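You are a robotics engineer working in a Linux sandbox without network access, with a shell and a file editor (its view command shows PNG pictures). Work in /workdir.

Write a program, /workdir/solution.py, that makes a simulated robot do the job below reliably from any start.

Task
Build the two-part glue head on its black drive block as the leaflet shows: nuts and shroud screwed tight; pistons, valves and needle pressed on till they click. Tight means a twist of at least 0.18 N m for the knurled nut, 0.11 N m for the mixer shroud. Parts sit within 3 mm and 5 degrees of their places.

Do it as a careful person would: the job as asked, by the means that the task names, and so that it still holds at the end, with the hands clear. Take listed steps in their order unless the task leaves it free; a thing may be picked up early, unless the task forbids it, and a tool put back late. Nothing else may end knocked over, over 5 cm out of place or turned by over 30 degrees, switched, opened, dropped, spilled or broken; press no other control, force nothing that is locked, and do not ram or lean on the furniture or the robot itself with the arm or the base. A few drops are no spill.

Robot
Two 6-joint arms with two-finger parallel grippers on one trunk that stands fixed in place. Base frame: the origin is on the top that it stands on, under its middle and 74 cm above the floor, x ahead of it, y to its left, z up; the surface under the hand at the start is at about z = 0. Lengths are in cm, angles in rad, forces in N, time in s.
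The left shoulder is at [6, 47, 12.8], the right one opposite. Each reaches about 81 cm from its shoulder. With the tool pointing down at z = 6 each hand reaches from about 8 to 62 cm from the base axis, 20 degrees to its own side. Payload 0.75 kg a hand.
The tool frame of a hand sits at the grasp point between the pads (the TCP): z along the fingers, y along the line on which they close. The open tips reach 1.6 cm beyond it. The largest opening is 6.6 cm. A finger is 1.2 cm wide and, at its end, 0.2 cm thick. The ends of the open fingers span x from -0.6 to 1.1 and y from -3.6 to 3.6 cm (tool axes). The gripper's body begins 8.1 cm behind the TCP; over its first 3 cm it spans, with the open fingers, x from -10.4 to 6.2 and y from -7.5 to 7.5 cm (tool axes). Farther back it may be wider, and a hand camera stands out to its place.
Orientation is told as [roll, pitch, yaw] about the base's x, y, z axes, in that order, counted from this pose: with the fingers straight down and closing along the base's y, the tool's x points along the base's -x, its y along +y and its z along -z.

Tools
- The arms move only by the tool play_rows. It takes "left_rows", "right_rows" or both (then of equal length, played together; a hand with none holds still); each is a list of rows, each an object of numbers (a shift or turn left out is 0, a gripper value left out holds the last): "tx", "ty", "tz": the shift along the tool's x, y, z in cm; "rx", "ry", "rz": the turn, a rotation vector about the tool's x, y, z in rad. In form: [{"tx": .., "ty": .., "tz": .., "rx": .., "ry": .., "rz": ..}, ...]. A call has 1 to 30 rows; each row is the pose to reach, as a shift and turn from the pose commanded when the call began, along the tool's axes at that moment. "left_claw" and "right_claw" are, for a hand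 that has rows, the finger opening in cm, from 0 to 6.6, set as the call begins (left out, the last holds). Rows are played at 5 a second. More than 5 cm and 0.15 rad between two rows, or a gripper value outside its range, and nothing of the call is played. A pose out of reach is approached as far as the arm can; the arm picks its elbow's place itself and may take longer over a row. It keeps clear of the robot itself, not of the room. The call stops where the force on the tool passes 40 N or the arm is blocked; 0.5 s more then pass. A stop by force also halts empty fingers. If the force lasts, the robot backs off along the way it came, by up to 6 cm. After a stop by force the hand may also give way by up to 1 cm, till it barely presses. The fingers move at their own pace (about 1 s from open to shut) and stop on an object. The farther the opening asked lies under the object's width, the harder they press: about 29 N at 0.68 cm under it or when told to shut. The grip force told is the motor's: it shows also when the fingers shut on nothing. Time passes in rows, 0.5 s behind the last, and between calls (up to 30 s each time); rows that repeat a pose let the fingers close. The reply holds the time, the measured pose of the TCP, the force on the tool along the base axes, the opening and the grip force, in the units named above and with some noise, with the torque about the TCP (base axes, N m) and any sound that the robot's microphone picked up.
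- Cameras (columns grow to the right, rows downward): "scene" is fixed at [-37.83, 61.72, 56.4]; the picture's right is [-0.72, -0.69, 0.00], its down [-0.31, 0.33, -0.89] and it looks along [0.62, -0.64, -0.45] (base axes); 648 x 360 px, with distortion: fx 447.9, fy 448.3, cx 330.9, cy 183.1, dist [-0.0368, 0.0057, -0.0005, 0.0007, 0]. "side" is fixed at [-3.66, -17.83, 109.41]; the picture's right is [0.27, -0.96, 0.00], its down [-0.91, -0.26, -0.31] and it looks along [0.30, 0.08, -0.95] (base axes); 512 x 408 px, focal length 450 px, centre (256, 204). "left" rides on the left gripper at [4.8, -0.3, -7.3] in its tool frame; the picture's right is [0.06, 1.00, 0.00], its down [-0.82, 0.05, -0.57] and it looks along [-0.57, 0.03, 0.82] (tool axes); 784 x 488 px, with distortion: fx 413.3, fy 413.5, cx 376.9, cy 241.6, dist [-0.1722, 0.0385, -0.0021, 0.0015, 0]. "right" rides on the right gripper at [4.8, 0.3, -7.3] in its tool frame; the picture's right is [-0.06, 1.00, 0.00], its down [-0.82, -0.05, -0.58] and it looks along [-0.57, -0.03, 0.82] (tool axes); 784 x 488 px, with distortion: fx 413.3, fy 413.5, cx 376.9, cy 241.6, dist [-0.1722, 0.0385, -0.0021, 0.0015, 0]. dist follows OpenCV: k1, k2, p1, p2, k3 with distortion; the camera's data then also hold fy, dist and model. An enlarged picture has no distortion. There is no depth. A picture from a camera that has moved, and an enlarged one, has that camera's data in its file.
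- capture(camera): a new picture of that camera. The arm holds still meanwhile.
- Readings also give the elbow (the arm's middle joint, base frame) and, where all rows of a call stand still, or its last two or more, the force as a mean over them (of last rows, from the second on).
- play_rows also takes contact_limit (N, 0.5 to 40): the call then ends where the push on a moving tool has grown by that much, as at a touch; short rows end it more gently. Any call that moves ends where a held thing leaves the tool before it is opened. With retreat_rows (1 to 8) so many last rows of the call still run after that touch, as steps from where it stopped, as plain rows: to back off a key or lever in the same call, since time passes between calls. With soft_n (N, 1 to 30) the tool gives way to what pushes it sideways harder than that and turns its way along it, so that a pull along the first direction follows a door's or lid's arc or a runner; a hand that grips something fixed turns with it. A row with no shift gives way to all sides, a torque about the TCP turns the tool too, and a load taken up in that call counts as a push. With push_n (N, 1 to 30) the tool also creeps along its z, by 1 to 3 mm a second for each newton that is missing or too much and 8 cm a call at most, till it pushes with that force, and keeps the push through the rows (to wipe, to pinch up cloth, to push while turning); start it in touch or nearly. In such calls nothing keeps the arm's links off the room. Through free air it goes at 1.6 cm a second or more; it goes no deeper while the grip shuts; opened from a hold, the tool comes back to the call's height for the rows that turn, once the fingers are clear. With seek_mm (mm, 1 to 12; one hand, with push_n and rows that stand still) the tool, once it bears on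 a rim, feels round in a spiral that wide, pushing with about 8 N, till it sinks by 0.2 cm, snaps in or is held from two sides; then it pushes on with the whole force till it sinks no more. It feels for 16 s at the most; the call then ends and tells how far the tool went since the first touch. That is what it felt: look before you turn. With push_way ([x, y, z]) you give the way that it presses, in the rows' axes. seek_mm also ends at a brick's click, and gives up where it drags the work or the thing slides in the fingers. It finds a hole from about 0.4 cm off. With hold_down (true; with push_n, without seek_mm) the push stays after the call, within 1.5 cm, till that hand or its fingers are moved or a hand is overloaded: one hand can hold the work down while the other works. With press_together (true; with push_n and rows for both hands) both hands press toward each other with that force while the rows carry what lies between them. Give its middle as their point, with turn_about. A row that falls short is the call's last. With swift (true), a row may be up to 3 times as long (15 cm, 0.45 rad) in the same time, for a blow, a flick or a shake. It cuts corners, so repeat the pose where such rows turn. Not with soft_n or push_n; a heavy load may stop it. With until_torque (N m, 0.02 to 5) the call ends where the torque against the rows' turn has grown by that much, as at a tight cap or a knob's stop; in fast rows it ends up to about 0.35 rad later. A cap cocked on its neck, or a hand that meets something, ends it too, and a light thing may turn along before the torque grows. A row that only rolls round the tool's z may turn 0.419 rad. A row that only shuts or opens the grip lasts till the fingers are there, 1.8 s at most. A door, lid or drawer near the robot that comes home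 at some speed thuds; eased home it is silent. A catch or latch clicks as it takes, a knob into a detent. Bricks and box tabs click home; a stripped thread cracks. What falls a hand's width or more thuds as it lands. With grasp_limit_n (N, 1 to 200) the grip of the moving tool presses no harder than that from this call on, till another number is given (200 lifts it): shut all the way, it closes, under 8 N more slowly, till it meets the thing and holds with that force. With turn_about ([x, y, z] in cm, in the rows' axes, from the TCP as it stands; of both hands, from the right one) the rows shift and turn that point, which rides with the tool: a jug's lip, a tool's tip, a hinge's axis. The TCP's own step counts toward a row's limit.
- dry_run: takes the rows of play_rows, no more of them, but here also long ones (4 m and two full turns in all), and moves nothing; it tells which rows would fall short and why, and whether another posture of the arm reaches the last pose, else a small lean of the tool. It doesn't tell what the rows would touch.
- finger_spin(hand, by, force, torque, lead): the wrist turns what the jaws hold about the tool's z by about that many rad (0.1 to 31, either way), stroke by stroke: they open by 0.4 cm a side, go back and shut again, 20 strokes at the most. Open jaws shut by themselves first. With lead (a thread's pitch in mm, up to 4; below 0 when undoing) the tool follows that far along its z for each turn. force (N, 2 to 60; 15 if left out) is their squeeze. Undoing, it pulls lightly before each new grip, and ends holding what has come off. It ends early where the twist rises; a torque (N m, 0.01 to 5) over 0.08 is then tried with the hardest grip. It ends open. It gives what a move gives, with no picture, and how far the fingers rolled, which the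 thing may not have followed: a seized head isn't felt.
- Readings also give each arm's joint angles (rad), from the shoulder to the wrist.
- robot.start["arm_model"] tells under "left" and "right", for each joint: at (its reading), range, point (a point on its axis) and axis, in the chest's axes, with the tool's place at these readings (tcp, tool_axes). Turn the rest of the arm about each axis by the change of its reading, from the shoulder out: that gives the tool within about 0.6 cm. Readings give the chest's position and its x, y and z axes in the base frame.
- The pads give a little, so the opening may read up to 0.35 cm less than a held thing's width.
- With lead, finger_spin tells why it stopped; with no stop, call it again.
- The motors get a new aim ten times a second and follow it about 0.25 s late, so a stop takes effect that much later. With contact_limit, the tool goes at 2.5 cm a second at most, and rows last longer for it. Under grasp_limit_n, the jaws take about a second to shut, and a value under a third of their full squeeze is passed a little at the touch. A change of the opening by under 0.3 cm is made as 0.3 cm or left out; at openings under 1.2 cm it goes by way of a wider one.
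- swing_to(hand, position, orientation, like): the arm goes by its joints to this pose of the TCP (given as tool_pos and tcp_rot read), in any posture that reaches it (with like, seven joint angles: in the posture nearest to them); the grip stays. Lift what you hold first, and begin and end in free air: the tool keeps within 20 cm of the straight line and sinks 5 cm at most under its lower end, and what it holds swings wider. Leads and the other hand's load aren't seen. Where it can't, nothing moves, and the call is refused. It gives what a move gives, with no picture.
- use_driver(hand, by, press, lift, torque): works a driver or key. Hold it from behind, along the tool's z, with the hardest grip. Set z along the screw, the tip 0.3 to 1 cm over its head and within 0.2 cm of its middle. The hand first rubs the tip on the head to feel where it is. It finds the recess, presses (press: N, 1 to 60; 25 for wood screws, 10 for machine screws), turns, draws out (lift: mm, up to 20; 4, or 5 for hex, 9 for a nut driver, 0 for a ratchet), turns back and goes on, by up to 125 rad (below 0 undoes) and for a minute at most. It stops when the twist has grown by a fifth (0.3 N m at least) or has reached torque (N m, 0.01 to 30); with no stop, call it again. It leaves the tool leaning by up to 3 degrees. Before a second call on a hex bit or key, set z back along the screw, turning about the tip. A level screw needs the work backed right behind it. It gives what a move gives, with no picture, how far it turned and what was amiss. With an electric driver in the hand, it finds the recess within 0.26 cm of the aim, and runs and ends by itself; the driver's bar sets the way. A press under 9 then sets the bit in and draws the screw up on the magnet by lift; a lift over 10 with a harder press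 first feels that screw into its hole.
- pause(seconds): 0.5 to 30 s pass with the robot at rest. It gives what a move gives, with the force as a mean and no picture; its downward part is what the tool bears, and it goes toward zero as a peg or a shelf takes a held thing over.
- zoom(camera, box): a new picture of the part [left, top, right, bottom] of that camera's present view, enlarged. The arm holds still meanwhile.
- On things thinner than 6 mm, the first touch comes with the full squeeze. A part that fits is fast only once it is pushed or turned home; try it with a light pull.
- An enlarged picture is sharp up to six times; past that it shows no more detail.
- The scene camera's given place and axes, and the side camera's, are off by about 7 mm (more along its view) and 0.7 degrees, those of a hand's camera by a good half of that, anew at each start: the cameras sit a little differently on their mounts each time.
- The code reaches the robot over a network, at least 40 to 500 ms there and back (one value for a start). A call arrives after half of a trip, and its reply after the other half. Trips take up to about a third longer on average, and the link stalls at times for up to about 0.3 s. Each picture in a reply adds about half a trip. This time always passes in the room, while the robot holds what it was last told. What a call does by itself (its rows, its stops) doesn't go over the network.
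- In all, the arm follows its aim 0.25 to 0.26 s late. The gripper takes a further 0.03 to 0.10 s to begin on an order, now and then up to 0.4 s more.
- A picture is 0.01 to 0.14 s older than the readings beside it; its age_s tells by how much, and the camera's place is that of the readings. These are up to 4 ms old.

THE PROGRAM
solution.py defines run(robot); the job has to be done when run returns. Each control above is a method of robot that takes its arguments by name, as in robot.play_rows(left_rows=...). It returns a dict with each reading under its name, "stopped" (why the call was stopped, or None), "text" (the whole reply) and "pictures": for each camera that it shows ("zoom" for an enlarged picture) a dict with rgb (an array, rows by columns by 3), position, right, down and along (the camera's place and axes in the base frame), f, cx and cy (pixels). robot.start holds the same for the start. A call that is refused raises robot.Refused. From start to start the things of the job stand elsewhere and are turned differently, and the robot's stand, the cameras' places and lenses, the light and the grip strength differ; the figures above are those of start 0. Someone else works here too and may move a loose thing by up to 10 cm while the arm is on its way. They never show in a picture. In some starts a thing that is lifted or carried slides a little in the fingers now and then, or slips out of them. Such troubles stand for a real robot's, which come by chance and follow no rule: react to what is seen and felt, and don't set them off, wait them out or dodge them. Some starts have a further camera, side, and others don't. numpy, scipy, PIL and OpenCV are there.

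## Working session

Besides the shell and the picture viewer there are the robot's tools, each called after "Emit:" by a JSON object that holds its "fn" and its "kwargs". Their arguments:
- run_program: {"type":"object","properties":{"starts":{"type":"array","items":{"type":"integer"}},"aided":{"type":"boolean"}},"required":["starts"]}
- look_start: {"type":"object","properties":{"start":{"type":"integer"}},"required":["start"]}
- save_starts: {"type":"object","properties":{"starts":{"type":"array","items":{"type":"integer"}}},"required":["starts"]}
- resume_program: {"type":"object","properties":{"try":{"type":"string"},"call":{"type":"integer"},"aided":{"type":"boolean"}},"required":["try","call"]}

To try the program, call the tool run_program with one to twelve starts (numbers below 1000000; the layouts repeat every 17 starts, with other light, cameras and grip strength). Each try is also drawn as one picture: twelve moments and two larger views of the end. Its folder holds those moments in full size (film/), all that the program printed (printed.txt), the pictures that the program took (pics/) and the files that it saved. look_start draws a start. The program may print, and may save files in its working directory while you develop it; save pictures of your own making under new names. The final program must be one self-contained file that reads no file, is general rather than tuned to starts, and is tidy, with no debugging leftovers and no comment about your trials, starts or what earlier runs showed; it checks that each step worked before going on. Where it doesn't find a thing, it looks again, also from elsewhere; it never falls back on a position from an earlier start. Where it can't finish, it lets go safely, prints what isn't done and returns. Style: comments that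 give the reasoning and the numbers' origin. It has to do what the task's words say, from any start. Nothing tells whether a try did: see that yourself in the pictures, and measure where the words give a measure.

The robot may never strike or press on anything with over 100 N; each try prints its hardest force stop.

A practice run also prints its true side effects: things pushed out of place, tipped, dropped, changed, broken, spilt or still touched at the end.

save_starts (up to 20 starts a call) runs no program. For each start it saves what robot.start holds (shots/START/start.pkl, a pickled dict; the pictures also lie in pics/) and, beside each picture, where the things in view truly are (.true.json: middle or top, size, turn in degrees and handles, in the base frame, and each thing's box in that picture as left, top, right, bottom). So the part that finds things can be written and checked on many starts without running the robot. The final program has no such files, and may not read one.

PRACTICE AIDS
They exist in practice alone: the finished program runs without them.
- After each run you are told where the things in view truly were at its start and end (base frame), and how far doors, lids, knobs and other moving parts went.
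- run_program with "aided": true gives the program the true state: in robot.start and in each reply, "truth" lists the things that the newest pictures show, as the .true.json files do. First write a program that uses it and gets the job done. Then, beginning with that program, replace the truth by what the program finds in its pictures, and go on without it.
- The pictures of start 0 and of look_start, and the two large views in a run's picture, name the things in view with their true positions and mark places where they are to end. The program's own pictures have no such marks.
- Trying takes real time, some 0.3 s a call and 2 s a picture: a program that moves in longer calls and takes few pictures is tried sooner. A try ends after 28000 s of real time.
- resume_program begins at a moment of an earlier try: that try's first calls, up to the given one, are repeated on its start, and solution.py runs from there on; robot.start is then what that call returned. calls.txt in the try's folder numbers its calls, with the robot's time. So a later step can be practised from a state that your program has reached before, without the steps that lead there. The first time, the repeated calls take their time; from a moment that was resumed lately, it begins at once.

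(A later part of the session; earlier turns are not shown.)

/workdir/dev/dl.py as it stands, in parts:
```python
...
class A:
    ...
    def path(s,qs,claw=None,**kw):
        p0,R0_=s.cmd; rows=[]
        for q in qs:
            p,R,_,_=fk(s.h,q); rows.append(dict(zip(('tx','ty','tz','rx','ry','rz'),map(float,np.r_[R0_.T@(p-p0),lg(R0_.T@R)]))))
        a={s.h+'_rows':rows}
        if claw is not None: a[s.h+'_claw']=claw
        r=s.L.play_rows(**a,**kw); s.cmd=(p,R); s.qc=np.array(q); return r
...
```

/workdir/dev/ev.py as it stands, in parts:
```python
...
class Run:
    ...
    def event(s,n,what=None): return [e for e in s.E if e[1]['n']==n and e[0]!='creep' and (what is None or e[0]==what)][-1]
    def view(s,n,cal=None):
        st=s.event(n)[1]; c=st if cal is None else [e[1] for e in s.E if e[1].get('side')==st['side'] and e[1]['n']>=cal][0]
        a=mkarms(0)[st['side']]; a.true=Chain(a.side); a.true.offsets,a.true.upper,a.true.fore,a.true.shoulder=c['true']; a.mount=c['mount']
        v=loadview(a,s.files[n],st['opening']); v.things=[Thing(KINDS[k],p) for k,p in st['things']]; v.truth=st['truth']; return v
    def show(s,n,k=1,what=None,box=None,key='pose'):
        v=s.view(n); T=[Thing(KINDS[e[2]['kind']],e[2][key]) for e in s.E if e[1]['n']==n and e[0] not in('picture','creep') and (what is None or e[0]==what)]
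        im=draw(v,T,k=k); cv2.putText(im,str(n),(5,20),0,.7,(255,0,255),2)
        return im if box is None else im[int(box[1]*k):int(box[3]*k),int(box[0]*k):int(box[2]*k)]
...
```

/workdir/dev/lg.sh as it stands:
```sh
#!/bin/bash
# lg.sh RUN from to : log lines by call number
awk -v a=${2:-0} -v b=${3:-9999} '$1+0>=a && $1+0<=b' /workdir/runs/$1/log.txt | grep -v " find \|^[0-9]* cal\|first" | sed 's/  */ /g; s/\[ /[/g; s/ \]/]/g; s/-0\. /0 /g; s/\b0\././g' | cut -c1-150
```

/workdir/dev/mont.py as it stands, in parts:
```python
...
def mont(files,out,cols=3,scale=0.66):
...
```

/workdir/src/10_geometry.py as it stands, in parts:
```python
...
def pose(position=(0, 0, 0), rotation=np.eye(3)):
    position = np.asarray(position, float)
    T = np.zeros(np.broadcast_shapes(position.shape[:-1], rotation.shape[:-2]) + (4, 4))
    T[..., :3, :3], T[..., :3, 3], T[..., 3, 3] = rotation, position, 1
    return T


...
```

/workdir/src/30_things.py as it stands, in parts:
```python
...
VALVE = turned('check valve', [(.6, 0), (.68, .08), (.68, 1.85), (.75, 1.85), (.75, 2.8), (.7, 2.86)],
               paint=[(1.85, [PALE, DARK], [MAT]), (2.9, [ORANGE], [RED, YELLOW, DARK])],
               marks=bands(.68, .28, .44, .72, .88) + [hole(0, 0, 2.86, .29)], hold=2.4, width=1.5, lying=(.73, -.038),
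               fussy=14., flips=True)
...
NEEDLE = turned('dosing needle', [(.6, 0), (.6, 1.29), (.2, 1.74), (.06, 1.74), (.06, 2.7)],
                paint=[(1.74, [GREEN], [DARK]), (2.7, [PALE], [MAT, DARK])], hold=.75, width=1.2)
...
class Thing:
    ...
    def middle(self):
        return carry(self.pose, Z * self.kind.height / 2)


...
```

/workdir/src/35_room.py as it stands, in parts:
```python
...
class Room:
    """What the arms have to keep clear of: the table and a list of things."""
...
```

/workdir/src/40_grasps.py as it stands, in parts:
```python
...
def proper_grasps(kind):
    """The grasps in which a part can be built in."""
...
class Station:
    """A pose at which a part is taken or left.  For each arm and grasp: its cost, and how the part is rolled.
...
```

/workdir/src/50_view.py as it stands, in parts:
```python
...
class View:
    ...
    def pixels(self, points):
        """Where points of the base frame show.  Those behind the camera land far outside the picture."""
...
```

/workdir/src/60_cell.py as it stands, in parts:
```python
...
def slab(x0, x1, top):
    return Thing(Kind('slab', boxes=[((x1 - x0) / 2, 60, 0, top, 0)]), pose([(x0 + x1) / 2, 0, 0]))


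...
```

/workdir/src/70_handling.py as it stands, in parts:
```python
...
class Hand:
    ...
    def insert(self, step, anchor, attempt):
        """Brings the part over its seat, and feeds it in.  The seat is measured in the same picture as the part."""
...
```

Emit:
{"fn": "run_program", "kwargs": {"starts": [34,35,36,37,38,39,40,41,42,43,44,45], "aided": true}}

```text
start 34: the program ran to its end; ended at 1328 s after 692 calls; force stops 0; side effects: none; picture: runs/032_start34/film.png
truly, at the start (base frame, cm): resin barrel middle [3.7, 22.8, 2.5], turned 87.0 degrees; hardener barrel middle [39.4, -3.7, 2.5], turned 37.0 degrees; manifold middle [31.8, 17.0, 3.0], turned -30.0 degrees; mixer tube middle [20.6, -0.2, 4.2], turned 5.0 degrees; large piston middle [32.2, -3.3, 0.9], turned -14.0 degrees; small piston middle [40.1, -13.2, 0.9], turned 108.0 degrees; knurled nut middle [32.6, 25.5, 1.1], turned 178.0 degrees; check valve middle [12.2, -10.3, 0.7], turned -27.0 degrees; knurled nut middle [36.8, -38.8, 1.1], turned 77.0 degrees; check valve middle [41.3, 3.7, 0.7], turned -66.0 degrees; mixer shroud middle [12.1, -18.7, 1.4], turned -157.0 degrees; dosing needle middle [32.4, -23.1, 1.4], turned 67.0 degrees; peg board middle [30.2, -23.2, 0.9], turned -69.0 degrees; push fitting middle [57.1, -45.3, 1.8], turned -94.0 degrees; push fitting middle [57.1, -50.3, 1.8], turned -89.0 degrees; push fitting middle [57.1, -55.4, 1.8], turned -92.0 degrees
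truly, at the end (base frame, cm): resin barrel middle [24.5, -0.9, 5.9], turned 142.0 degrees; hardener barrel middle [24.5, -5.1, 5.9], turned 57.0 degrees; manifold middle [24.5, -3.0, 10.9], turned -90.0 degrees; mixer tube middle [24.5, -2.9, 16.4], turned 78.0 degrees; large piston middle [24.5, -0.9, 5.5], turned -1.0 degrees; small piston middle [24.5, -5.1, 5.5], turned 130.0 degrees; knurled nut middle [24.5, 3.4, 11.5], turned 132.0 degrees; check valve middle [24.5, -5.9, 10.7], turned 72.0 degrees; knurled nut middle [24.5, -9.4, 11.5], turned 166.0 degrees; check valve middle [24.5, -0.1, 10.7], turned -77.0 degrees; mixer shroud middle [24.5, -3.0, 15.0], turned -88.0 degrees; dosing needle middle [24.5, -2.9, 20.3], turned -55.0 degrees; peg board middle [30.3, -23.2, 0.9], turned -69.0 degrees; push fitting middle [57.1, -45.3, 1.8], turned -94.0 degrees; push fitting middle [57.1, -50.3, 1.8], turned -89.0 degrees; push fitting middle [57.1, -55.4, 1.8], turned -92.0 degrees
done 12 calls 692 cpu 75 302:it is not where it was|586:it did not go in|594:it did not go in|604:it did not go in|616:it did not go in|622:it did not go in|632:it did not go in|648:it did not go in|655:it did not go in|665:it did not go in|667:it is not where it was

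start 35: the program ran to its end; ended at 1140 s after 580 calls; force stops 0; side effects: none; picture: runs/032_start35/film.png
truly, at the start (base frame, cm): resin barrel middle [24.3, 27.1, 2.5], turned 97.0 degrees; hardener barrel middle [27.6, -9.9, 2.5], turned -47.0 degrees; manifold middle [36.1, 24.6, 3.0], turned -119.0 degrees; mixer tube middle [16.4, 0.7, 3.4], turned 49.0 degrees; large piston middle [37.3, 3.2, 0.9], turned 49.0 degrees; small piston middle [21.5, -24.3, 0.9], turned -148.0 degrees; knurled nut middle [13.5, 18.4, 1.1], turned 78.0 degrees; check valve middle [37.5, -28.0, 0.7], turned -54.0 degrees; knurled nut middle [13.3, -29.0, 1.1], turned -14.0 degrees; check valve middle [9.0, 2.0, 0.7], turned 77.0 degrees; mixer shroud middle [21.8, -13.3, 1.4], turned 55.0 degrees; dosing needle middle [39.3, 9.0, 0.6], turned -179.0 degrees; push fitting middle [57.1, -45.4, 1.8], turned -92.0 degrees; leaflet middle [54.3, 7.5, 13.3], turned -94.0 degrees; push fitting middle [57.1, -40.3, 1.8], turned -89.0 degrees; push fitting middle [57.1, -35.3, 1.8], turned -94.0 degrees
truly, at the end (base frame, cm): resin barrel middle [24.5, 9.1, 5.9], turned 85.0 degrees; hardener barrel middle [24.5, 4.9, 5.9], turned -37.0 degrees; manifold middle [24.5, 7.0, 10.9], turned -90.0 degrees; mixer tube middle [24.6, 7.0, 16.4], turned 126.0 degrees; large piston middle [24.5, 9.1, 5.5], turned 38.0 degrees; small piston middle [24.5, 4.9, 5.5], turned -136.0 degrees; knurled nut middle [24.5, 13.4, 11.5], turned 30.0 degrees; check valve middle [24.5, 4.1, 10.7], turned -115.0 degrees; knurled nut middle [24.5, 0.6, 11.5], turned -48.0 degrees; check valve middle [24.5, 9.9, 10.7], turned -107.0 degrees; mixer shroud middle [24.5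, 7.0, 15.0], turned -1.0 degrees; dosing needle middle [24.5, 7.0, 20.3], turned 15.0 degrees; push fitting middle [57.1, -40.3, 1.8], turned -89.0 degrees; push fitting middle [57.1, -45.4, 1.8], turned -92.0 degrees; push fitting middle [57.1, -35.3, 1.8], turned -94.0 degrees; peg board middle [35.0, -14.5, 0.9], turned -90.0 degrees
done 12 calls 580 cpu 62

start 36: the program ran to its end; ended at 1013 s after 541 calls; force stops 0; side effects: none; picture: runs/032_start36/film.png
truly, at the start (base frame, cm): resin barrel middle [22.4, 39.5, 2.5], turned -178.0 degrees; hardener barrel middle [23.4, -16.4, 2.5], turned 121.0 degrees; manifold middle [29.1, 19.8, 3.0], turned -92.0 degrees; mixer tube middle [13.0, -18.7, 3.4], turned -12.0 degrees; large piston middle [12.3, 36.8, 0.9], turned -11.0 degrees; small piston middle [14.4, 23.5, 0.9], turned -82.0 degrees; knurled nut middle [0.4, 26.7, 1.1], turned 15.0 degrees; check valve middle [23.3, -24.5, 0.7], turned 109.0 degrees; knurled nut middle [6.0, -31.6, 1.1], turned 118.0 degrees; check valve middle [13.6, 8.4, 0.7], turned -157.0 degrees; mixer shroud middle [26.7, 0.4, 1.4], turned 71.0 degrees; dosing needle middle [33.0, -2.0, 0.6], turned -102.0 degrees; push fitting middle [52.1, -45.3, 1.8], turned -89.0 degrees; push fitting middle [52.1, -50.4, 1.8], turned -92.0 degrees; push fitting middle [52.1, -40.3, 1.8], turned -94.0 degrees; spare fitting bin middle [54.0, -45.0, 3.5], turned -88.0 degrees
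truly, at the end (base frame, cm): resin barrel middle [19.5, 4.1, 5.9], turned 175.0 degrees; hardener barrel middle [19.5, -0.1, 5.9], turned -7.0 degrees; manifold middle [19.5, 2.0, 10.9], turned -90.0 degrees; mixer tube middle [19.5, 2.0, 16.4], turned -78.0 degrees; large piston middle [19.5, 4.1, 5.5], turned 21.0 degrees; small piston middle [19.5, -0.1, 5.5], turned -72.0 degrees; knurled nut middle [19.5, 8.4, 11.5], turned -48.0 degrees; check valve middle [19.5, -0.9, 10.7], turned 64.0 degrees; knurled nut middle [19.5, -4.4, 11.5], turned 62.0 degrees; check valve middle [19.5, 4.9, 10.7], turned -122.0 degrees; mixer shroud middle [19.5, 2.0, 15.0], turned 137.0 degrees; dosing needle middle [19.5, 2.0, 20.3], turned 18.0 degrees; push fitting middle [52.1, -45.3, 1.8], turned -89.0 degrees; push fitting middle [52.1, -40.3, 1.8], turned -94.0 degrees; push fitting middle [52.1, -50.4, 1.8], turned -92.0 degrees; spare fitting bin middle [54.0, -45.0, 3.5], turned -88.0 degrees
done 12 calls 541 cpu 57 329:it is not where it was|456:it is not where it was

start 37: the program ran to its end; ended at 961 s after 592 calls; force stops 0; side effects: none; picture: runs/032_start37/film.png
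truly, at the start (base frame, cm): resin barrel middle [34.5, 8.3, 2.5], turned -90.0 degrees; hardener barrel middle [9.1, -6.3, 2.5], turned -2.0 degrees; manifold middle [26.3, 30.4, 3.0], turned -21.0 degrees; mixer tube middle [20.8, -3.0, 4.2], turned 64.0 degrees; large piston middle [37.2, -5.6, 0.9], turned -147.0 degrees; small piston middle [22.2, -23.8, 0.9], turned 168.0 degrees; knurled nut middle [11.1, 13.7, 1.1], turned -24.0 degrees; check valve middle [42.3, -22.6, 0.7], turned 30.0 degrees; knurled nut middle [32.2, -42.9, 1.1], turned 84.0 degrees; check valve middle [30.8, -12.9, 0.7], turned 94.0 degrees; mixer shroud middle [33.6, -36.8, 1.4], turned 176.0 degrees; dosing needle middle [41.7, -4.1, 0.6], turned 78.0 degrees; peg board middle [35.0, -24.5, 0.9], turned -90.0 degrees; leaflet middle [56.1, 6.8, 13.3], turned -85.0 degrees; parts box middle [61.7, 38.3, 2.3], turned -87.0 degrees
truly, at the end (base frame, cm): resin barrel middle [24.5, -0.9, 5.9], turned -96.0 degrees; hardener barrel middle [24.5, -5.1, 5.9], turned -46.0 degrees; manifold middle [24.5, -3.0, 10.9], turned -90.0 degrees; mixer tube middle [24.5, -3.0, 16.4], turned 147.0 degrees; large piston middle [24.5, -0.9, 5.5], turned -133.0 degrees; small piston middle [24.5, -5.1, 5.5], turned 180.0 degrees; knurled nut middle [24.5, 3.4, 11.5], turned -37.0 degrees; check valve middle [24.5, -5.9, 10.7], turned 24.0 degrees; knurled nut middle [24.5, -9.4, 11.5], turned 122.0 degrees; check valve middle [24.5, -0.1, 10.7], turned 57.0 degrees; mixer shroud middle [24.5, -3.0, 15.0], turned -43.0 degrees; dosing needle middle [24.5, -3.0, 20.3], turned -20.0 degrees; peg board middle [35.0, -24.5, 0.9], turned -90.0 degrees; push fitting middle [57.1, -45.3, 1.8],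 turned -94.0 degrees; push fitting middle [57.1, -50.3, 1.8], turned -89.0 degrees; push fitting middle [57.1, -55.4, 1.8], turned -92.0 degrees
done 12 calls 592 cpu 62 168:it is not where it was

start 38: the program ran to its end; ended at 875 s after 449 calls; force stops 0; side effects: none; picture: runs/032_start38/film.png
truly, at the start (base frame, cm): resin barrel middle [14.7, 23.2, 2.5], turned -98.0 degrees; hardener barrel middle [35.7, -9.9, 2.5], turned -3.0 degrees; manifold middle [36.4, 20.8, 3.0], turned 93.0 degrees; mixer tube middle [13.2, -3.6, 3.4], turned -24.0 degrees; large piston middle [15.8, -10.7, 0.9], turned -21.0 degrees; small piston middle [36.9, 4.9, 0.9], turned -120.0 degrees; knurled nut middle [23.9, 21.2, 1.1], turned 89.0 degrees; check valve middle [32.2, -4.3, 0.7], turned 101.0 degrees; knurled nut middle [5.3, -13.4, 1.1], turned 160.0 degrees; check valve middle [44.8, -30.6, 0.7], turned 162.0 degrees; mixer shroud middle [27.5, -37.4, 1.4], turned 2.0 degrees; dosing needle middle [39.5, -31.5, 0.6], turned -131.0 degrees; leaflet middle [53.7, -2.7, 13.3], turned -85.0 degrees; peg board middle [35.0, -24.5, 0.9], turned -90.0 degrees; parts box middle [61.7, 38.3, 2.3], turned -87.0 degrees
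truly, at the end (base frame, cm): resin barrel middle [24.5, -0.9, 5.9], turned -118.0 degrees; hardener barrel middle [24.5, -5.1, 5.9], turned 9.0 degrees; manifold middle [24.5, -3.0, 10.9], turned -90.0 degrees; mixer tube middle [13.2, -3.6, 3.4], turned -24.0 degrees; large piston middle [24.5, -0.9, 5.5], turned 99.0 degrees; small piston middle [24.5, -5.1, 5.5], turned -143.0 degrees; knurled nut middle [24.5, 3.4, 11.5], turned 46.0 degrees; check valve middle [24.5, -0.1, 10.7], turned 92.0 degrees; knurled nut middle [24.5, -9.4, 11.5], turned -176.0 degrees; check valve middle [48.7, -35.4, 0.8], turned -162.0 degrees; mixer shroud middle [27.5, -37.4, 1.4], turned 2.0 degrees; dosing needle middle [22.5, -28.9, 0.6], turned -90.0 degrees; peg board middle [35.0, -24.5, 0.9], turned -90.0 degrees; push fitting middle [57.1, -45.3, 1.8], turned -94.0 degrees; push fitting middle [57.1, -50.3, 1.8], turned -89.0 degrees; push fitting middle [57.1, -55.4, 1.8], turned -92.0 degrees
Stopped: check valve: no hand can take it.
Not done: check valve, mixer tube, mixer shroud, dosing needle
done 8 calls 449 cpu 83 63:it is not where it was|67:no hand can take it|71:no hand can take it|75:no hand can take it|375:it did not go in|412:no hand can take it|416:no hand can take it|420:no hand can take it|424:no hand can take it|428:no hand can take it|432:no hand can take it|436:no hand can take it|440:no hand can take it|444:no hand can take it|448:no hand can take it

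start 39: the program ran to its end; ended at 982 s after 547 calls; force stops 0; side effects: none; picture: runs/032_start39/film.png
truly, at the start (base frame, cm): resin barrel middle [5.9, 21.3, 2.5], turned 38.0 degrees; hardener barrel middle [12.2, -18.4, 2.5], turned 14.0 degrees; manifold middle [26.8, 34.4, 3.0], turned -75.0 degrees; mixer tube middle [34.5, 27.4, 3.4], turned 147.0 degrees; large piston middle [15.5, 8.2, 0.9], turned -49.0 degrees; small piston middle [33.5, -7.2, 0.9], turned -23.0 degrees; knurled nut middle [32.7, 21.8, 1.1], turned 138.0 degrees; check valve middle [13.5, 1.0, 0.7], turned -47.0 degrees; knurled nut middle [33.2, -19.4, 1.1], turned -28.0 degrees; check valve middle [18.2, -5.7, 0.7], turned 118.0 degrees; mixer shroud middle [30.9, -28.2, 1.4], turned 23.0 degrees; dosing needle middle [35.1, 10.5, 0.6], turned 42.0 degrees; push fitting middle [57.1, -45.4, 1.8], turned -92.0 degrees; push fitting middle [57.1, -40.3, 1.8], turned -89.0 degrees; push fitting middle [57.1, -35.3, 1.8], turned -94.0 degrees; spare fitting bin middle [59.0, -40.0, 3.5], turned -88.0 degrees
truly, at the end (base frame, cm): resin barrel middle [24.5, 9.0, 5.9], turned -12.0 degrees; hardener barrel middle [24.5, 4.9, 5.9], turned -70.0 degrees; manifold middle [24.5, 7.0, 10.9], turned -90.0 degrees; mixer tube middle [24.5, 7.0, 16.4], turned 124.0 degrees; large piston middle [24.5, 9.1, 5.5], turned -98.0 degrees; small piston middle [24.5, 4.9, 5.5], turned -61.0 degrees; knurled nut middle [24.5, 13.4, 11.5], turned 94.0 degrees; check valve middle [24.5, 9.9, 10.7], turned -73.0 degrees; knurled nut middle [24.5, 0.6, 11.5], turned -43.0 degrees; check valve middle [24.5, 4.1, 10.7], turned 86.0 degrees; mixer shroud middle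 [24.5, 7.0, 15.0], turned -20.0 degrees; dosing needle middle [24.4, 7.0, 20.3], turned 33.0 degrees; push fitting middle [57.1, -40.3, 1.8], turned -89.0 degrees; push fitting middle [57.1, -45.4, 1.8], turned -92.0 degrees; peg board middle [26.2, -17.1, 0.9], turned -92.0 degrees; push fitting middle [57.1, -35.3, 1.8], turned -94.0 degrees
done 12 calls 547 cpu 52 115:it is not where it was|527:it did not go in

start 40: the program ran to its end; ended at 1044 s after 615 calls; force stops 0; side effects: none; picture: runs/032_start40/film.png
truly, at the start (base frame, cm): resin barrel middle [15.7, 25.0, 2.5], turned -27.0 degrees; hardener barrel middle [37.7, -26.2, 2.5], turned 15.0 degrees; manifold middle [32.0, 20.5, 3.0], turned -111.0 degrees; mixer tube middle [32.2, 1.2, 3.4], turned -9.0 degrees; large piston middle [11.5, 17.3, 0.9], turned -115.0 degrees; small piston middle [8.8, -2.2, 0.9], turned 152.0 degrees; knurled nut middle [15.0, 7.9, 1.1], turned 82.0 degrees; check valve middle [27.9, -12.3, 0.7], turned -141.0 degrees; knurled nut middle [26.7, -44.5, 1.1], turned 102.0 degrees; check valve middle [35.9, -7.6, 0.7], turned -40.0 degrees; mixer shroud middle [33.8, -17.3, 1.4], turned 93.0 degrees; dosing needle middle [27.4, 3.8, 0.6], turned -154.0 degrees; leaflet middle [53.0, -5.0, 13.3], turned -90.0 degrees; peg board middle [30.0, -29.5, 0.9], turned -90.0 degrees; parts box middle [56.7, 33.3, 2.3], turned -87.0 degrees; parts box middle [57.1, 44.8, 2.3], turned -90.0 degrees
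truly, at the end (base frame, cm): resin barrel middle [19.5, -5.9, 5.9], turned 124.0 degrees; hardener barrel middle [19.5, -10.1, 5.9], turned 50.0 degrees; manifold middle [19.5, -8.0, 10.9], turned -90.0 degrees; mixer tube middle [19.5, -8.0, 16.4], turned -6.0 degrees; large piston middle [19.5, -5.9, 5.5], turned 5.0 degrees; small piston middle [19.5, -10.1, 5.5], turned -163.0 degrees; knurled nut middle [19.5, -1.6, 11.5], turned 34.0 degrees; check valve middle [19.5, -10.9, 10.7], turned 23.0 degrees; knurled nut middle [19.5, -14.4, 11.5], turned 151.0 degrees; check valve middle [19.5, -5.1, 10.7], turned -27.0 degrees; mixer shroud middle [19.5, -8.0, 15.0], turned -63.0 degrees; dosing needle middle [19.5, -8.0, 20.3], turned 21.0 degrees; peg board middle [30.0, -29.5, 0.9], turned -90.0 degrees; push fitting middle [52.1, -50.3, 1.8], turned -94.0 degrees; push fitting middle [52.1, -55.3, 1.8], turned -89.0 degrees; push fitting middle [55.8, -49.8, 1.8], turned -85.0 degrees
done 12 calls 615 cpu 71 104:it is not where it was

start 41: the program ran to its end; ended at 1197 s after 623 calls; force stops 0; side effects: none; picture: runs/032_start41/film.png
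truly, at the start (base frame, cm): resin barrel middle [27.4, 24.4, 2.5], turned -67.0 degrees; hardener barrel middle [42.4, -27.3, 2.5], turned 55.0 degrees; manifold middle [25.8, 12.2, 3.0], turned 104.0 degrees; mixer tube middle [22.7, -11.6, 3.4], turned -126.0 degrees; large piston middle [21.3, 35.4, 0.9], turned -171.0 degrees; small piston middle [10.9, 11.8, 0.9], turned -35.0 degrees; knurled nut middle [6.1, 26.6, 1.1], turned 77.0 degrees; check valve middle [28.2, 0.5, 0.7], turned 102.0 degrees; knurled nut middle [35.9, -24.9, 1.1], turned -14.0 degrees; check valve middle [22.6, -38.5, 0.7], turned 124.0 degrees; mixer shroud middle [23.1, -28.1, 1.4], turned 170.0 degrees; dosing needle middle [7.2, -31.1, 0.6], turned 61.0 degrees; peg board middle [30.0, -19.5, 0.9], turned -90.0 degrees; leaflet middle [50.4, 1.3, 13.3], turned -96.0 degrees; push fitting middle [52.1, -40.3, 1.8], turned -94.0 degrees; push fitting middle [55.8, -39.8, 1.8], turned -85.0 degrees
truly, at the end (base frame, cm): resin barrel middle [19.5, 4.1, 5.9], turned -58.0 degrees; hardener barrel middle [19.5, -0.1, 5.9], turned 156.0 degrees; manifold middle [19.5, 2.0, 10.9], turned -90.0 degrees; mixer tube middle [19.5, 2.0, 16.4], turned -131.0 degrees; large piston middle [19.5, 4.1, 5.5], turned 151.0 degrees; small piston middle [19.5, -0.1, 5.5], turned -25.0 degrees; knurled nut middle [19.5, 8.4, 11.5], turned -27.0 degrees; check valve middle [19.5, 4.9, 10.7], turned -109.0 degrees; knurled nut middle [19.5, -4.4, 11.5], turned 17.0 degrees; check valve middle [19.5, -0.9, 10.7], turned 56.0 degrees; mixer shroud middle [19.5, 2.0, 15.0], turned -62.0 degrees; dosing needle middle [19.5, 2.0, 20.3], turned -16.0 degrees; push fitting middle [52.1, -40.3, 1.8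], turned -94.0 degrees; push fitting middle [52.1, -45.3, 1.8], turned -89.0 degrees; push fitting middle [52.1, -50.4, 1.8], turned -92.0 degrees; peg board middle [30.0, -19.5, 0.9], turned -90.0 degrees
done 12 calls 623 cpu 58 196:it slipped out of the finger

start 42: the program ran to its end; ended at 1043 s after 547 calls; force stops 0; side effects: none; picture: runs/032_start42/film.png
truly, at the start (base frame, cm): resin barrel middle [8.0, 22.5, 2.5], turned 108.0 degrees; hardener barrel middle [41.8, -33.3, 2.5], turned -11.0 degrees; manifold middle [29.3, 12.9, 3.0], turned -76.0 degrees; mixer tube middle [27.0, -37.4, 3.4], turned -107.0 degrees; large piston middle [20.2, 31.1, 0.9], turned 106.0 degrees; small piston middle [23.2, -17.7, 0.9], turned -170.0 degrees; knurled nut middle [3.9, 7.4, 1.1], turned 32.0 degrees; check valve middle [39.1, 12.0, 0.7], turned -170.0 degrees; knurled nut middle [14.9, -6.1, 1.1], turned -142.0 degrees; check valve middle [39.2, -2.3, 0.7], turned -111.0 degrees; mixer shroud middle [40.0, 3.0, 1.4], turned -165.0 degrees; dosing needle middle [5.8, -8.1, 0.6], turned 16.0 degrees; peg board middle [35.0, -24.5, 0.9], turned -90.0 degrees; leaflet middle [56.8, 4.0, 13.3], turned -86.0 degrees
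truly, at the end (base frame, cm): resin barrel middle [24.5, -0.9, 5.9], turned -154.0 degrees; hardener barrel middle [24.5, -5.1, 5.9], turned 36.0 degrees; manifold middle [24.5, -3.0, 10.9], turned -90.0 degrees; mixer tube middle [24.5, -3.0, 16.4], turned -64.0 degrees; large piston middle [24.5, -0.9, 5.5], turned 84.0 degrees; small piston middle [24.5, -5.1, 5.5], turned -147.0 degrees; knurled nut middle [24.5, 3.4, 11.5], turned -11.0 degrees; check valve middle [24.5, 0.0, 10.7], turned -118.0 degrees; knurled nut middle [24.5, -9.4, 11.5], turned -69.0 degrees; check valve middle [24.5, -5.9, 10.7], turned 135.0 degrees; mixer shroud middle [24.5, -3.0, 15.0], turned 31.0 degrees; dosing needle middle [24.5, -3.0, 20.3], turned 17.0 degrees; peg board middle [35.0, -24.5, 0.9], turned -90.0 degrees; push fitting middle [57.1, -45.3, 1.8], turned -94.0 degrees; push fitting middle [57.1, -50.3, 1.8], turned -89.0 degrees; push fitting middle [57.1, -55.4, 1.8], turned -92.0 degrees
done 12 calls 547 cpu 72

start 43: the program ran to its end; ended at 1046 s after 550 calls; force stops 0; side effects: none; picture: runs/032_start43/film.png
truly, at the start (base frame, cm): resin barrel middle [4.5, 24.7, 2.5], turned -27.0 degrees; hardener barrel middle [29.7, 0.7, 2.5], turned 169.0 degrees; manifold middle [31.3, 11.9, 3.0], turned 73.0 degrees; mixer tube middle [16.3, -26.8, 3.4], turned 67.0 degrees; large piston middle [18.6, 25.9, 0.9], turned -33.0 degrees; small piston middle [11.5, -7.6, 0.9], turned -11.0 degrees; knurled nut middle [24.9, 24.3, 1.1], turned -56.0 degrees; check valve middle [14.9, -19.2, 0.7], turned 30.0 degrees; knurled nut middle [23.3, -18.8, 1.1], turned 132.0 degrees; check valve middle [2.0, -27.2, 0.7], turned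 -143.0 degrees; mixer shroud middle [22.5, -9.4, 1.7], turned -20.0 degrees; dosing needle middle [23.0, -23.3, 0.6], turned 155.0 degrees; peg board middle [30.0, -19.5, 0.9], turned -90.0 degrees; leaflet middle [50.2, -6.1, 13.3], turned -94.0 degrees; push fitting middle [52.1, -40.3, 1.8], turned -94.0 degrees; push fitting middle [55.8, -39.8, 1.8], turned -85.0 degrees
truly, at the end (base frame, cm): resin barrel middle [19.5, 4.1, 5.9], turned -104.0 degrees; hardener barrel middle [19.5, -0.1, 5.9], turned 157.0 degrees; manifold middle [19.5, 2.0, 10.9], turned -90.0 degrees; mixer tube middle [19.5, 2.0, 16.4], turned -17.0 degrees; large piston middle [19.5, 4.1, 5.5], turned -31.0 degrees; small piston middle [19.5, -0.1, 5.5], turned 62.0 degrees; knurled nut middle [19.5, 8.4, 11.5], turned -100.0 degrees; check valve middle [19.5, 4.9, 10.7], turned -95.0 degrees; knurled nut middle [19.5, -4.4, 11.5], turned 120.0 degrees; check valve middle [19.5, -0.9, 10.7], turned 87.0 degrees; mixer shroud middle [19.5, 2.0, 15.0], turned -26.0 degrees; dosing needle middle [19.5, 2.0, 20.3], turned -12.0 degrees; push fitting middle [52.1, -40.3, 1.8], turned -94.0 degrees; push fitting middle [52.1, -45.3, 1.8], turned -89.0 degrees; push fitting middle [52.1, -50.4, 1.8], turned -92.0 degrees; peg board middle [30.0, -19.5, 0.9], turned -90.0 degrees
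done 12 calls 550 cpu 63

start 44: the program ran to its end; ended at 930 s after 534 calls; force stops 0; side effects: none; picture: runs/032_start44/film.png
truly, at the start (base frame, cm): resin barrel middle [33.8, 16.4, 2.5], turned -102.0 degrees; hardener barrel middle [38.9, 0.7, 2.5], turned -47.0 degrees; manifold middle [27.2, 38.7, 3.0], turned 29.0 degrees; mixer tube middle [24.6, -5.2, 3.4], turned -172.0 degrees; large piston middle [22.6, 29.0, 0.9], turned -36.0 degrees; small piston middle [9.4, 0.1, 0.9], turned 145.0 degrees; knurled nut middle [6.7, 31.7, 1.1], turned 18.0 degrees; check valve middle [19.7, -13.3, 0.7], turned 169.0 degrees; knurled nut middle [14.3, -28.0, 1.1], turned 56.0 degrees; check valve middle [38.8, 7.4, 0.7], turned -124.0 degrees; mixer shroud middle [43.1, -17.1, 1.4], turned -107.0 degrees; dosing needle middle [26.1, -18.3, 0.6], turned -105.0 degrees; parts box middle [61.7, 48.4, 2.3], turned -87.0 degrees; leaflet middle [55.3, 17.2, 13.3], turned -95.0 degrees; parts box middle [62.1, 59.8, 2.3], turned -90.0 degrees; push fitting middle [57.1, -45.4, 1.8], turned -92.0 degrees
truly, at the end (base frame, cm): resin barrel middle [24.5, 9.1, 5.9], turned -130.0 degrees; hardener barrel middle [24.5, 4.9, 5.9], turned 172.0 degrees; manifold middle [24.5, 7.0, 10.9], turned -90.0 degrees; mixer tube middle [24.5, 7.0, 16.4], turned 57.0 degrees; large piston middle [24.5, 9.1, 5.5], turned -48.0 degrees; small piston middle [24.5, 4.9, 5.5], turned 38.0 degrees; knurled nut middle [24.5, 13.4, 11.5], turned -27.0 degrees; check valve middle [24.5, 4.1, 10.7], turned -106.0 degrees; knurled nut middle [24.5, 0.6, 11.5], turned -9.0 degrees; check valve middle [24.5, 9.9, 10.7], turned -65.0 degrees; mixer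 shroud middle [24.5, 7.0, 15.0], turned -72.0 degrees; dosing needle middle [24.5, 7.0, 20.3], turned -46.0 degrees; push fitting middle [57.1, -40.3, 1.8], turned -89.0 degrees; push fitting middle [57.1, -45.4, 1.8], turned -92.0 degrees; push fitting middle [57.1, -35.3, 1.8], turned -94.0 degrees; peg board middle [35.0, -14.5, 0.9], turned -90.0 degrees
done 12 calls 534 cpu 53

start 45: the program ran to its end; ended at 1089 s after 618 calls; force stops 0; side effects: none; picture: runs/032_start45/film.png
truly, at the start (base frame, cm): resin barrel middle [28.1, 11.3, 2.5], turned -82.0 degrees; hardener barrel middle [29.6, -35.8, 2.5], turned -70.0 degrees; manifold middle [17.4, 29.8, 3.0], turned 147.0 degrees; mixer tube middle [36.3, -16.2, 4.2], turned 81.0 degrees; large piston middle [11.8, 19.8, 0.9], turned 21.0 degrees; small piston middle [32.2, 6.5, 0.9], turned 9.0 degrees; knurled nut middle [9.8, -8.2, 1.1], turned 39.0 degrees; check valve middle [12.8, 8.5, 0.7], turned -34.0 degrees; knurled nut middle [18.9, -45.4, 1.1], turned 92.0 degrees; check valve middle [21.6, -20.0, 0.7], turned -89.0 degrees; mixer shroud middle [23.0, -16.6, 1.4], turned -97.0 degrees; dosing needle middle [14.7, -25.6, 0.6], turned 32.0 degrees; push fitting middle [52.1, -45.3, 1.8], turned -94.0 degrees; leaflet middle [50.3, -8.9, 13.3], turned -91.0 degrees; push fitting middle [52.1, -50.3, 1.8], turned -89.0 degrees; push fitting middle [55.8, -44.8, 1.8], turned -85.0 degrees
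truly, at the end (base frame, cm): resin barrel middle [19.5, -0.9, 5.9], turned -53.0 degrees; hardener barrel middle [19.5, -5.1, 5.9], turned -24.0 degrees; manifold middle [19.5, -3.0, 10.9], turned -90.0 degrees; mixer tube middle [19.5, -3.0, 16.4], turned 103.0 degrees; large piston middle [19.5, -0.9, 5.5], turned 9.0 degrees; small piston middle [19.5, -5.1, 5.5], turned 80.0 degrees; knurled nut middle [19.5, 3.4, 11.5], turned 75.0 degrees; check valve middle [19.5, -0.1, 10.7], turned 116.0 degrees; knurled nut middle [19.5, -9.4, 11.5], turned -170.0 degrees; check valve middle [19.5, -5.9, 10.7], turned 111.0 degrees; mixer shroud middle [19.5, -3.0, 15.0], turned -116.0 degrees; dosing needle middle [19.5, -2.9, 20.3], turned -3.0 degrees; push fitting middle [52.1, -45.3, 1.8], turned -94.0 degrees; push fitting middle [52.1, -50.3, 1.8], turned -89.0 degrees; spare fitting bin middle [54.0, -50.0, 3.5], turned -88.0 degrees; push fitting middle [52.1, -55.4, 1.8], turned -92.0 degrees
done 12 calls 618 cpu 72 297:it is not where it was|483:it did not click
```

```bash
cd /workdir; dev/lg.sh 032_start38 56 80; dev/lg.sh 032_start38 365 385;  dev/lg.sh 032_start34 570 692 | grep -v entry; python3 dev/ev.py 032_start38 2 0.8 67 412
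```

```text
60 recal 108 [.51 1.61 2.73]
60 recal 157 [.4 1.14 3.1]
60 surveyed at 110.2 block [23.8 -2.93] cpu 28
60 PLAN check valve [44.14 -30.45 .73] right lean 90 * cost 17.5 (1.1 1.0) ('lay', array([22.1, -21.]))
63 before q .02 a 68 [.06 .03 -.] [. .3 -.8] err [-3.9 4.82 -.07] tilt 87/88 
63 TROUBLE Lost('it is not where it was')
67 PLAN check valve [48.19 -35.13 .65] left lean 0 cost inf (inf inf) ('lay', array([47.93, -33.75]))
67 TROUBLE Lost('no hand can take it')
71 PLAN check valve [48.17 -35.13 .67] left lean 0 cost inf (inf inf) ('lay', array([47.9 , -33.76]))
71 TROUBLE Lost('no hand can take it')
75 PLAN check valve [48.07 -35.12 .67] left lean 0 cost inf (inf inf) ('lay', array([47.64, -33.79]))
75 TROUBLE Lost('no hand can take it')
75 PLAN large piston [15.2 -10.61 .81] right lean 12 cost 2.2 (.9 .6) seat
78 before q .65 a 45 [.02 .01 -.] [0 0 .] err [.09 .06 -.09] tilt 0/0 
365 in hand q .70 a 79 [.02 -.02 -.02] [-.1 . -.] err [.01 .01 -.07] tilt 0/0 
365 anchor q .41 a 102 [.02 . .01] [.2 -.1 -.1] err [-.01 -.02 -.09] tilt 0/0 
372 entry [-.08 .06 1.09] [-.4 .2] B -2 1.36 
373 entry [.01 .03 .97] [-.4 .2] B -3 1.36 
374 down [.03 -.06 1.07] [.1 -.3] B -9 1.36 
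375 shove [.02 -.1 1.09] [-.1 -.2] B 6 1.36 
375 TROUBLE Trouble('it did not go in')
379 in hand q .70 a 80 [. . -.03] [. -1.2 .] err [.05 -.01 .02] tilt 1/1 
379 anchor q .41 a 103 [.01 .02 .03] [.1 0 -.] err [0 .02 -.09] tilt 0/0 
570 DONE mixer shroud 1129.0
570 PLAN dosing needle [33.41 -22.07 1.21] right lean -68 cost 7.9 (3.4 2.6) seat
572 before q .35 a 31 [.03 0 .05] [0 .7 1.1] err [.53 1.28 -.14] tilt 98/90 
579 gripped 1.14 [-.21 .14 -.13] B 4
582 in hand q .37 a 37 [-.42 .01 -.08] [.2 .1 -.6] err [.05 -.08 1.59] tilt 1/173 
582 anchor q .00 a 0 [. . .] [. . .] err [. . -.08] tilt 0/0 
585 down [-.15 .11 1.68] [1.7 .9] B 13 1.14 
586 shove [-.13 .18 1.68] [.3 .8] B 12 1.14 
586 TROUBLE Trouble('it did not go in')
590 in hand q .34 a 37 [. -.01 -.04] [-.1 -.4 .2] err [.05 -.02 1.56] tilt 0/173 
590 anchor q .00 a 0 [. . .] [. . .] err [. . -.08] tilt 0/0 
593 down [-.11 .09 1.71] [1.5 .4] B 12 1.14 
594 shove [-.1 .17 1.71] [-.1 .9] B 12 1.14 
594 TROUBLE Trouble('it did not go in')
604 TROUBLE Trouble('it did not go in')
604 PLAN dosing needle [33.42 -22.04 1.26] right lean -68 cost 7.6 (3.0 2.8) seat
606 before q .38 a 30 [.06 -.07 .03] [0 -.1 -.5] err [.52 1.31 -.11] tilt 98/89 
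610 gripped 1.14 [-.1 .06 .11] B 2
613 in hand q .42 a 40 [.02 -.02 .01] [.1 -.1 -.2] err [.02 -.02 1.23] tilt 0/173 
613 anchor q .00 a 0 [. . .] [. . .] err [. . -.08] tilt 0/0 
615 down [.16 .18 2.13] [2.2 -.2] B 17 1.14 
616 shove [.06 -.01 2.1] [.6 .4] B 7 1.14 
616 TROUBLE Trouble('it did not go in')
618 in hand q .39 a 40 [-.02 -.01 .] [-.3 .2 .8] err [-.02 -.03 1.29] tilt 1/175 
618 anchor q .00 a 0 [. . .] [. . .] err [. . -.08] tilt 0/0 
621 down [.03 .12 2.13] [2.5 -.5] B 19 1.14 
622 shove [.01 . 2.11] [.4 .4] B 12 1.14 
622 TROUBLE Trouble('it did not go in')
632 TROUBLE Trouble('it did not go in')
632 PLAN dosing needle [33.51 -22.01 1.29] right lean -68 cost 7.7 (3.1 2.8) seat
634 before q .37 a 30 [.03 .01 .02] [. 1. -1.7] err [.53 1.24 -.09] tilt 99/89 
638 gripped 1.14 [.03 .08 -.02] B 2
641 in hand q .38 a 40 [.04 -.01 -.01] [. -.1 -.] err [.08 -.12 1.18] tilt 0/172 
641 anchor q .00 a 0 [. . .] [. . .] err [. . -.08] tilt 0/0 
647 down [-.06 .16 1.28] [1.2 .1] B 10 1.14 
648 shove [-.07 .16 1.28] [.8 .5] B 10 1.14 
648 TROUBLE Trouble('it did not go in')
652 in hand q .34 a 40 [-.01 .01 .02] [. -.3 -.1] err [.07 -.06 1.21] tilt 0/172 
652 anchor q .00 a 0 [. . .] [. . .] err [. . -.08] tilt 0/0 
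654 down [.16 .04 2.06] [1.9 .6] B 15 1.14 
655 shove [.16 .06 2.06] [.4 1.1] B 11 1.14 
655 TROUBLE Trouble('it did not go in')
665 TROUBLE Trouble('it did not go in')
665 PLAN dosing needle [33.52 -21.98 1.31] right lean -55 cost 8.2 (3.6 2.8) seat
667 before q .30 a 34 [.29 .21 -.] [. 0 .6] err [.76 1.59 -.09] tilt 99/90 
667 TROUBLE Lost('it is not where it was')
671 PLAN dosing needle [32.61 -23.18 1.34] right lean 68 cost 15.6 (8.8 5.4) seat
673 before q .51 a 38 [-.03 .07 -.01] [0 .1 2.7] err [-.01 .03 -.07] tilt 90/90 
677 gripped 1.14 [.03 .15 .11] B 2
680 in hand q .57 a 42 [0 -.01 -.02] [0 1.2 -.1] err [-.06 0 -.14] tilt 1/0 
680 anchor q .69 a 48 [.04 . -.] [.1 0 .1] err [.01 .03 -.07] tilt 0/0 
686 down [-.08 .01 .64] [.4 -.1] B 3 1.14 
687 shove [. .04 .38] [-.2 .4] B 9 1.14 
688 ! heard: snap
688 press 9 [-.01 .02 -.01] [-.6 .3] B 8 1.14 CLICK
691 DONE dosing needle 1324.2Traceback (most recent call last):
  File "/workdir/dev/ev.py", line 20, in <module>
    r=Run(sys.argv[1]); mont([r.show(int(n)) for n in sys.argv[4:]],'/tmp/a.png',int(sys.argv[2]),float(sys.argv[3]))
                              ~~~~~~^^^^^^^^
  File "/workdir/dev/ev.py", line 16, in show
    v=s.view(n); T=[Thing(KINDS[e[2]['kind']],e[2][key]) for e in s.E if e[1]['n']==n and e[0] not in('picture','creep') and (what is None or e[0]==what)]
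  File "/workdir/dev/ev.py", line 12, in view
    st=s.event(n)[1]; c=st if cal is None else [e[1] for e in s.E if e[1].get('side')==st['side'] and e[1]['n']>=cal][0]
       ~~~~~~~^^^
  File "/workdir/dev/ev.py", line 10, in event
    def event(s,n,what=None): return [e for e in s.E if e[1]['n']==n and e[0]!='creep' and (what is None or e[0]==what)][-1]
                                     ~~~~~~~~~~~~~~~~~~~~~~~~~~~~~~~~~~~~~~~~~~~~~~~~~~~~~~~~~~~~~~~~~~~~~~~~~~~~~~~~~~~^^^^
IndexError: list index out of range
```

View /tmp/a.png

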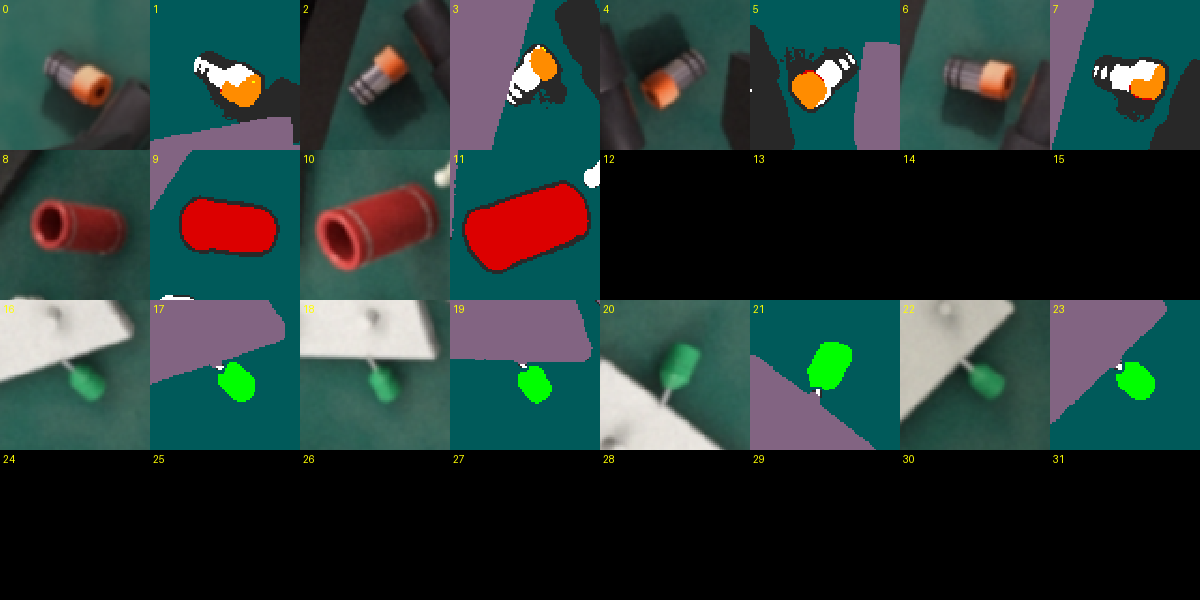

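```bash
cd /workdir; grep "find dos" runs/032_start34/log.txt | cut -c1-140; cat > /tmp/v.py <<'EOF'
import sys; sys.path.insert(0,'/workdir/dev')
from ev import *
r=Run('032_start38'); ns=[e[1]['n'] for e in r.E if e[0]=='picture' and 63<e[1]['n']<72]; ims=[cv2.resize(r.view(n).raw,None,fx=.7,fy=.7) for n in ns[:2]]
r=Run('032_start34'); small=[]
for n,what in (572,'before'),(582,'in hand'),(673,'before'),(680,'in hand'):
    v=r.view(n); e=r.event(n,what)[2]; c=v.pixels(Thing(NEEDLE,e['pose']).middle); box=(c[0]-68,c[1]-85,c[0]+68,c[1]+85); small.append(cv2.resize(r.show(n,2,what,box),(274,342)))
mont(ims+[np.hstack(small[:2]),np.hstack(small[2:])],'/tmp/a.png',2,1)
EOF
OMP_NUM_THREADS=1 python3 /tmp/v.py
```

```text
68 find dosing needle [ 33.45 -22.12] z-0.1 c0.81 q0.33 s0.74; [ 33.28 -22.1 ] z-0.0 c0.81 q0.32 s0.73
70 find dosing needle [ 33.36 -22.05] z-0.1 c0.81 q0.33 s0.74; [ 33.44 -22.05] z-0.1 c0.77 q0.35 s0.73
73 find dosing needle [ 33.36 -22.05] z-0.1 c0.81 q0.33 s0.74; [ 33.44 -22.05] z-0.1 c0.77 q0.35 s0.73
76 find dosing needle [ 33.36 -22.05] z-0.1 c0.81 q0.33 s0.74; [ 33.44 -22.05] z-0.1 c0.77 q0.35 s0.73
79 find dosing needle [ 33.41 -22.02] z-0.1 c0.76 q0.36 s0.74; [ 33.46 -22.05] z-0.1 c0.74 q0.37 s0.74
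82 find dosing needle [ 33.44 -22.07] z-0.1 c0.79 q0.36 s0.75; [ 33.38 -22.03] z-0.1 c0.78 q0.35 s0.74
667 find dosing needle 
669 find dosing needle [ 32.6  -23.17] z0.0 c0.78 q0.64 s1.03; [ 33.07 -22.26] z-0.0 c0.68 q0.35 s0.69
671 find dosing needle [ 32.61 -23.18] z0.0 c0.88 q0.66 s1.09; [ 32.6  -23.17] z0.0 c0.88 q0.65 s1.09Traceback (most recent call last):
  File "/tmp/v.py", line 6, in <module>
    v=r.view(n); e=r.event(n,what)[2]; c=v.pixels(Thing(NEEDLE,e['pose']).middle); box=(c[0]-68,c[1]-85,c[0]+68,c[1]+85); small.append(cv2.resize(r.show(n,2,what,box),(274,342)))
                                                                                                                                       ~~~~~~~~~~^^^^^^^^^^^^^^^^^^^^^^^^^^^^^^^^
cv2.error: OpenCV(4.12.0) /io/opencv/modules/imgproc/src/resize.cpp:4208: error: (-215:Assertion failed) !ssize.empty() in function 'resize'
```

View /tmp/a.png

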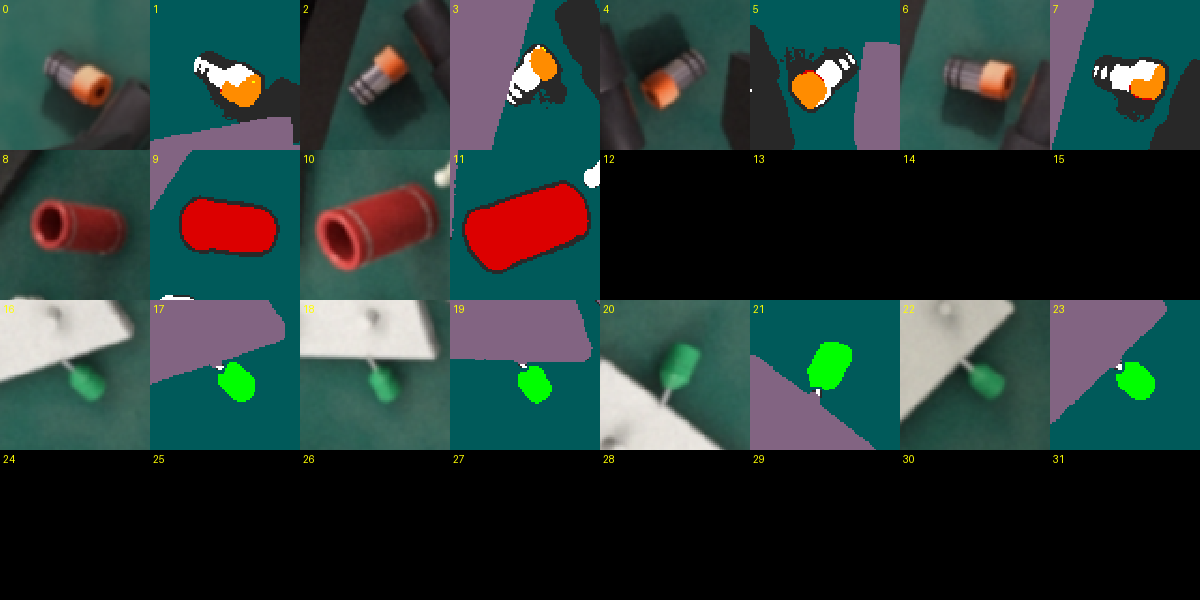

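```bash
cd /workdir; cat > /tmp/v.py <<'EOF'
import sys; sys.path.insert(0,'/workdir/dev')
from ev import *
r=Run('032_start38'); ns=[e[1]['n'] for e in r.E if e[0]=='picture' and 63<e[1]['n']<72]; V=[r.view(n) for n in ns]; mont([v.raw for v in V[:2]],'/tmp/a.png',2,.75)
v=V[2]; th=v.things; part=[t for t in th if t.kind is VALVE and t.middle[0]>45][0]; print(part.pose.round(2)); 
for t in th: print(t.kind.name,t.middle,end='; ')
arms=[v.arm]
for name,room in ('all',Room([t for t in th if t is not part]+[slab(part.middle[0]+3,70,9)])),('noslab',Room([t for t in th if t is not part])),('none',Room([])):
    g=proper_grasps(VALVE); s=Station(arms,room,g,VALVE,part.pose); print('\n',name,s.costs.round(1)[0][:22])
EOF
OMP_NUM_THREADS=1 python3 /tmp/v.py
```

```text
[[  0.01   0.98   0.18  47.93]
 [ -0.04   0.18  -0.98 -33.75]
 [ -1.     0.     0.04   0.6 ]
 [  0.     0.     0.     1.  ]]
post [0. 0. 7.]; stand of an arm [ 6. 47.  9.]; stand of an arm [  6. -47.   9.]; drive block [23.8  -2.93  5.75]; leaflet [ 53.87 -13.73  13.34]; peg board [ 34.34 -24.33   0.38]; manifold [35.52 20.85  2.92]; resin barrel [13.92 23.15  2.47]; hardener barrel [35.01 -9.8   2.47]; knurled nut [23.08 21.19  1.03]; knurled nut [  4.67 -13.38   1.03]; check valve [31.6  -4.16  0.65]; check valve [ 48.19 -35.13   0.65]; mixer shroud [ 26.92 -37.25   1.24]; large piston [ 15.2  -10.61   0.81]; mixer tube [12.51 -3.62  3.34]; small piston [36.19  5.03  0.81]; dosing needle [ 38.91 -31.28   0.58]; 
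 all [inf inf inf inf inf inf inf inf inf inf inf inf inf inf inf inf inf inf inf inf inf inf]

 noslab [inf inf inf inf inf inf inf inf inf inf inf inf inf inf inf inf inf inf inf inf inf inf]

 none [inf inf inf inf inf inf inf 4.3 9.  inf inf inf inf inf inf inf inf 8.3 4.5 inf inf inf]
```

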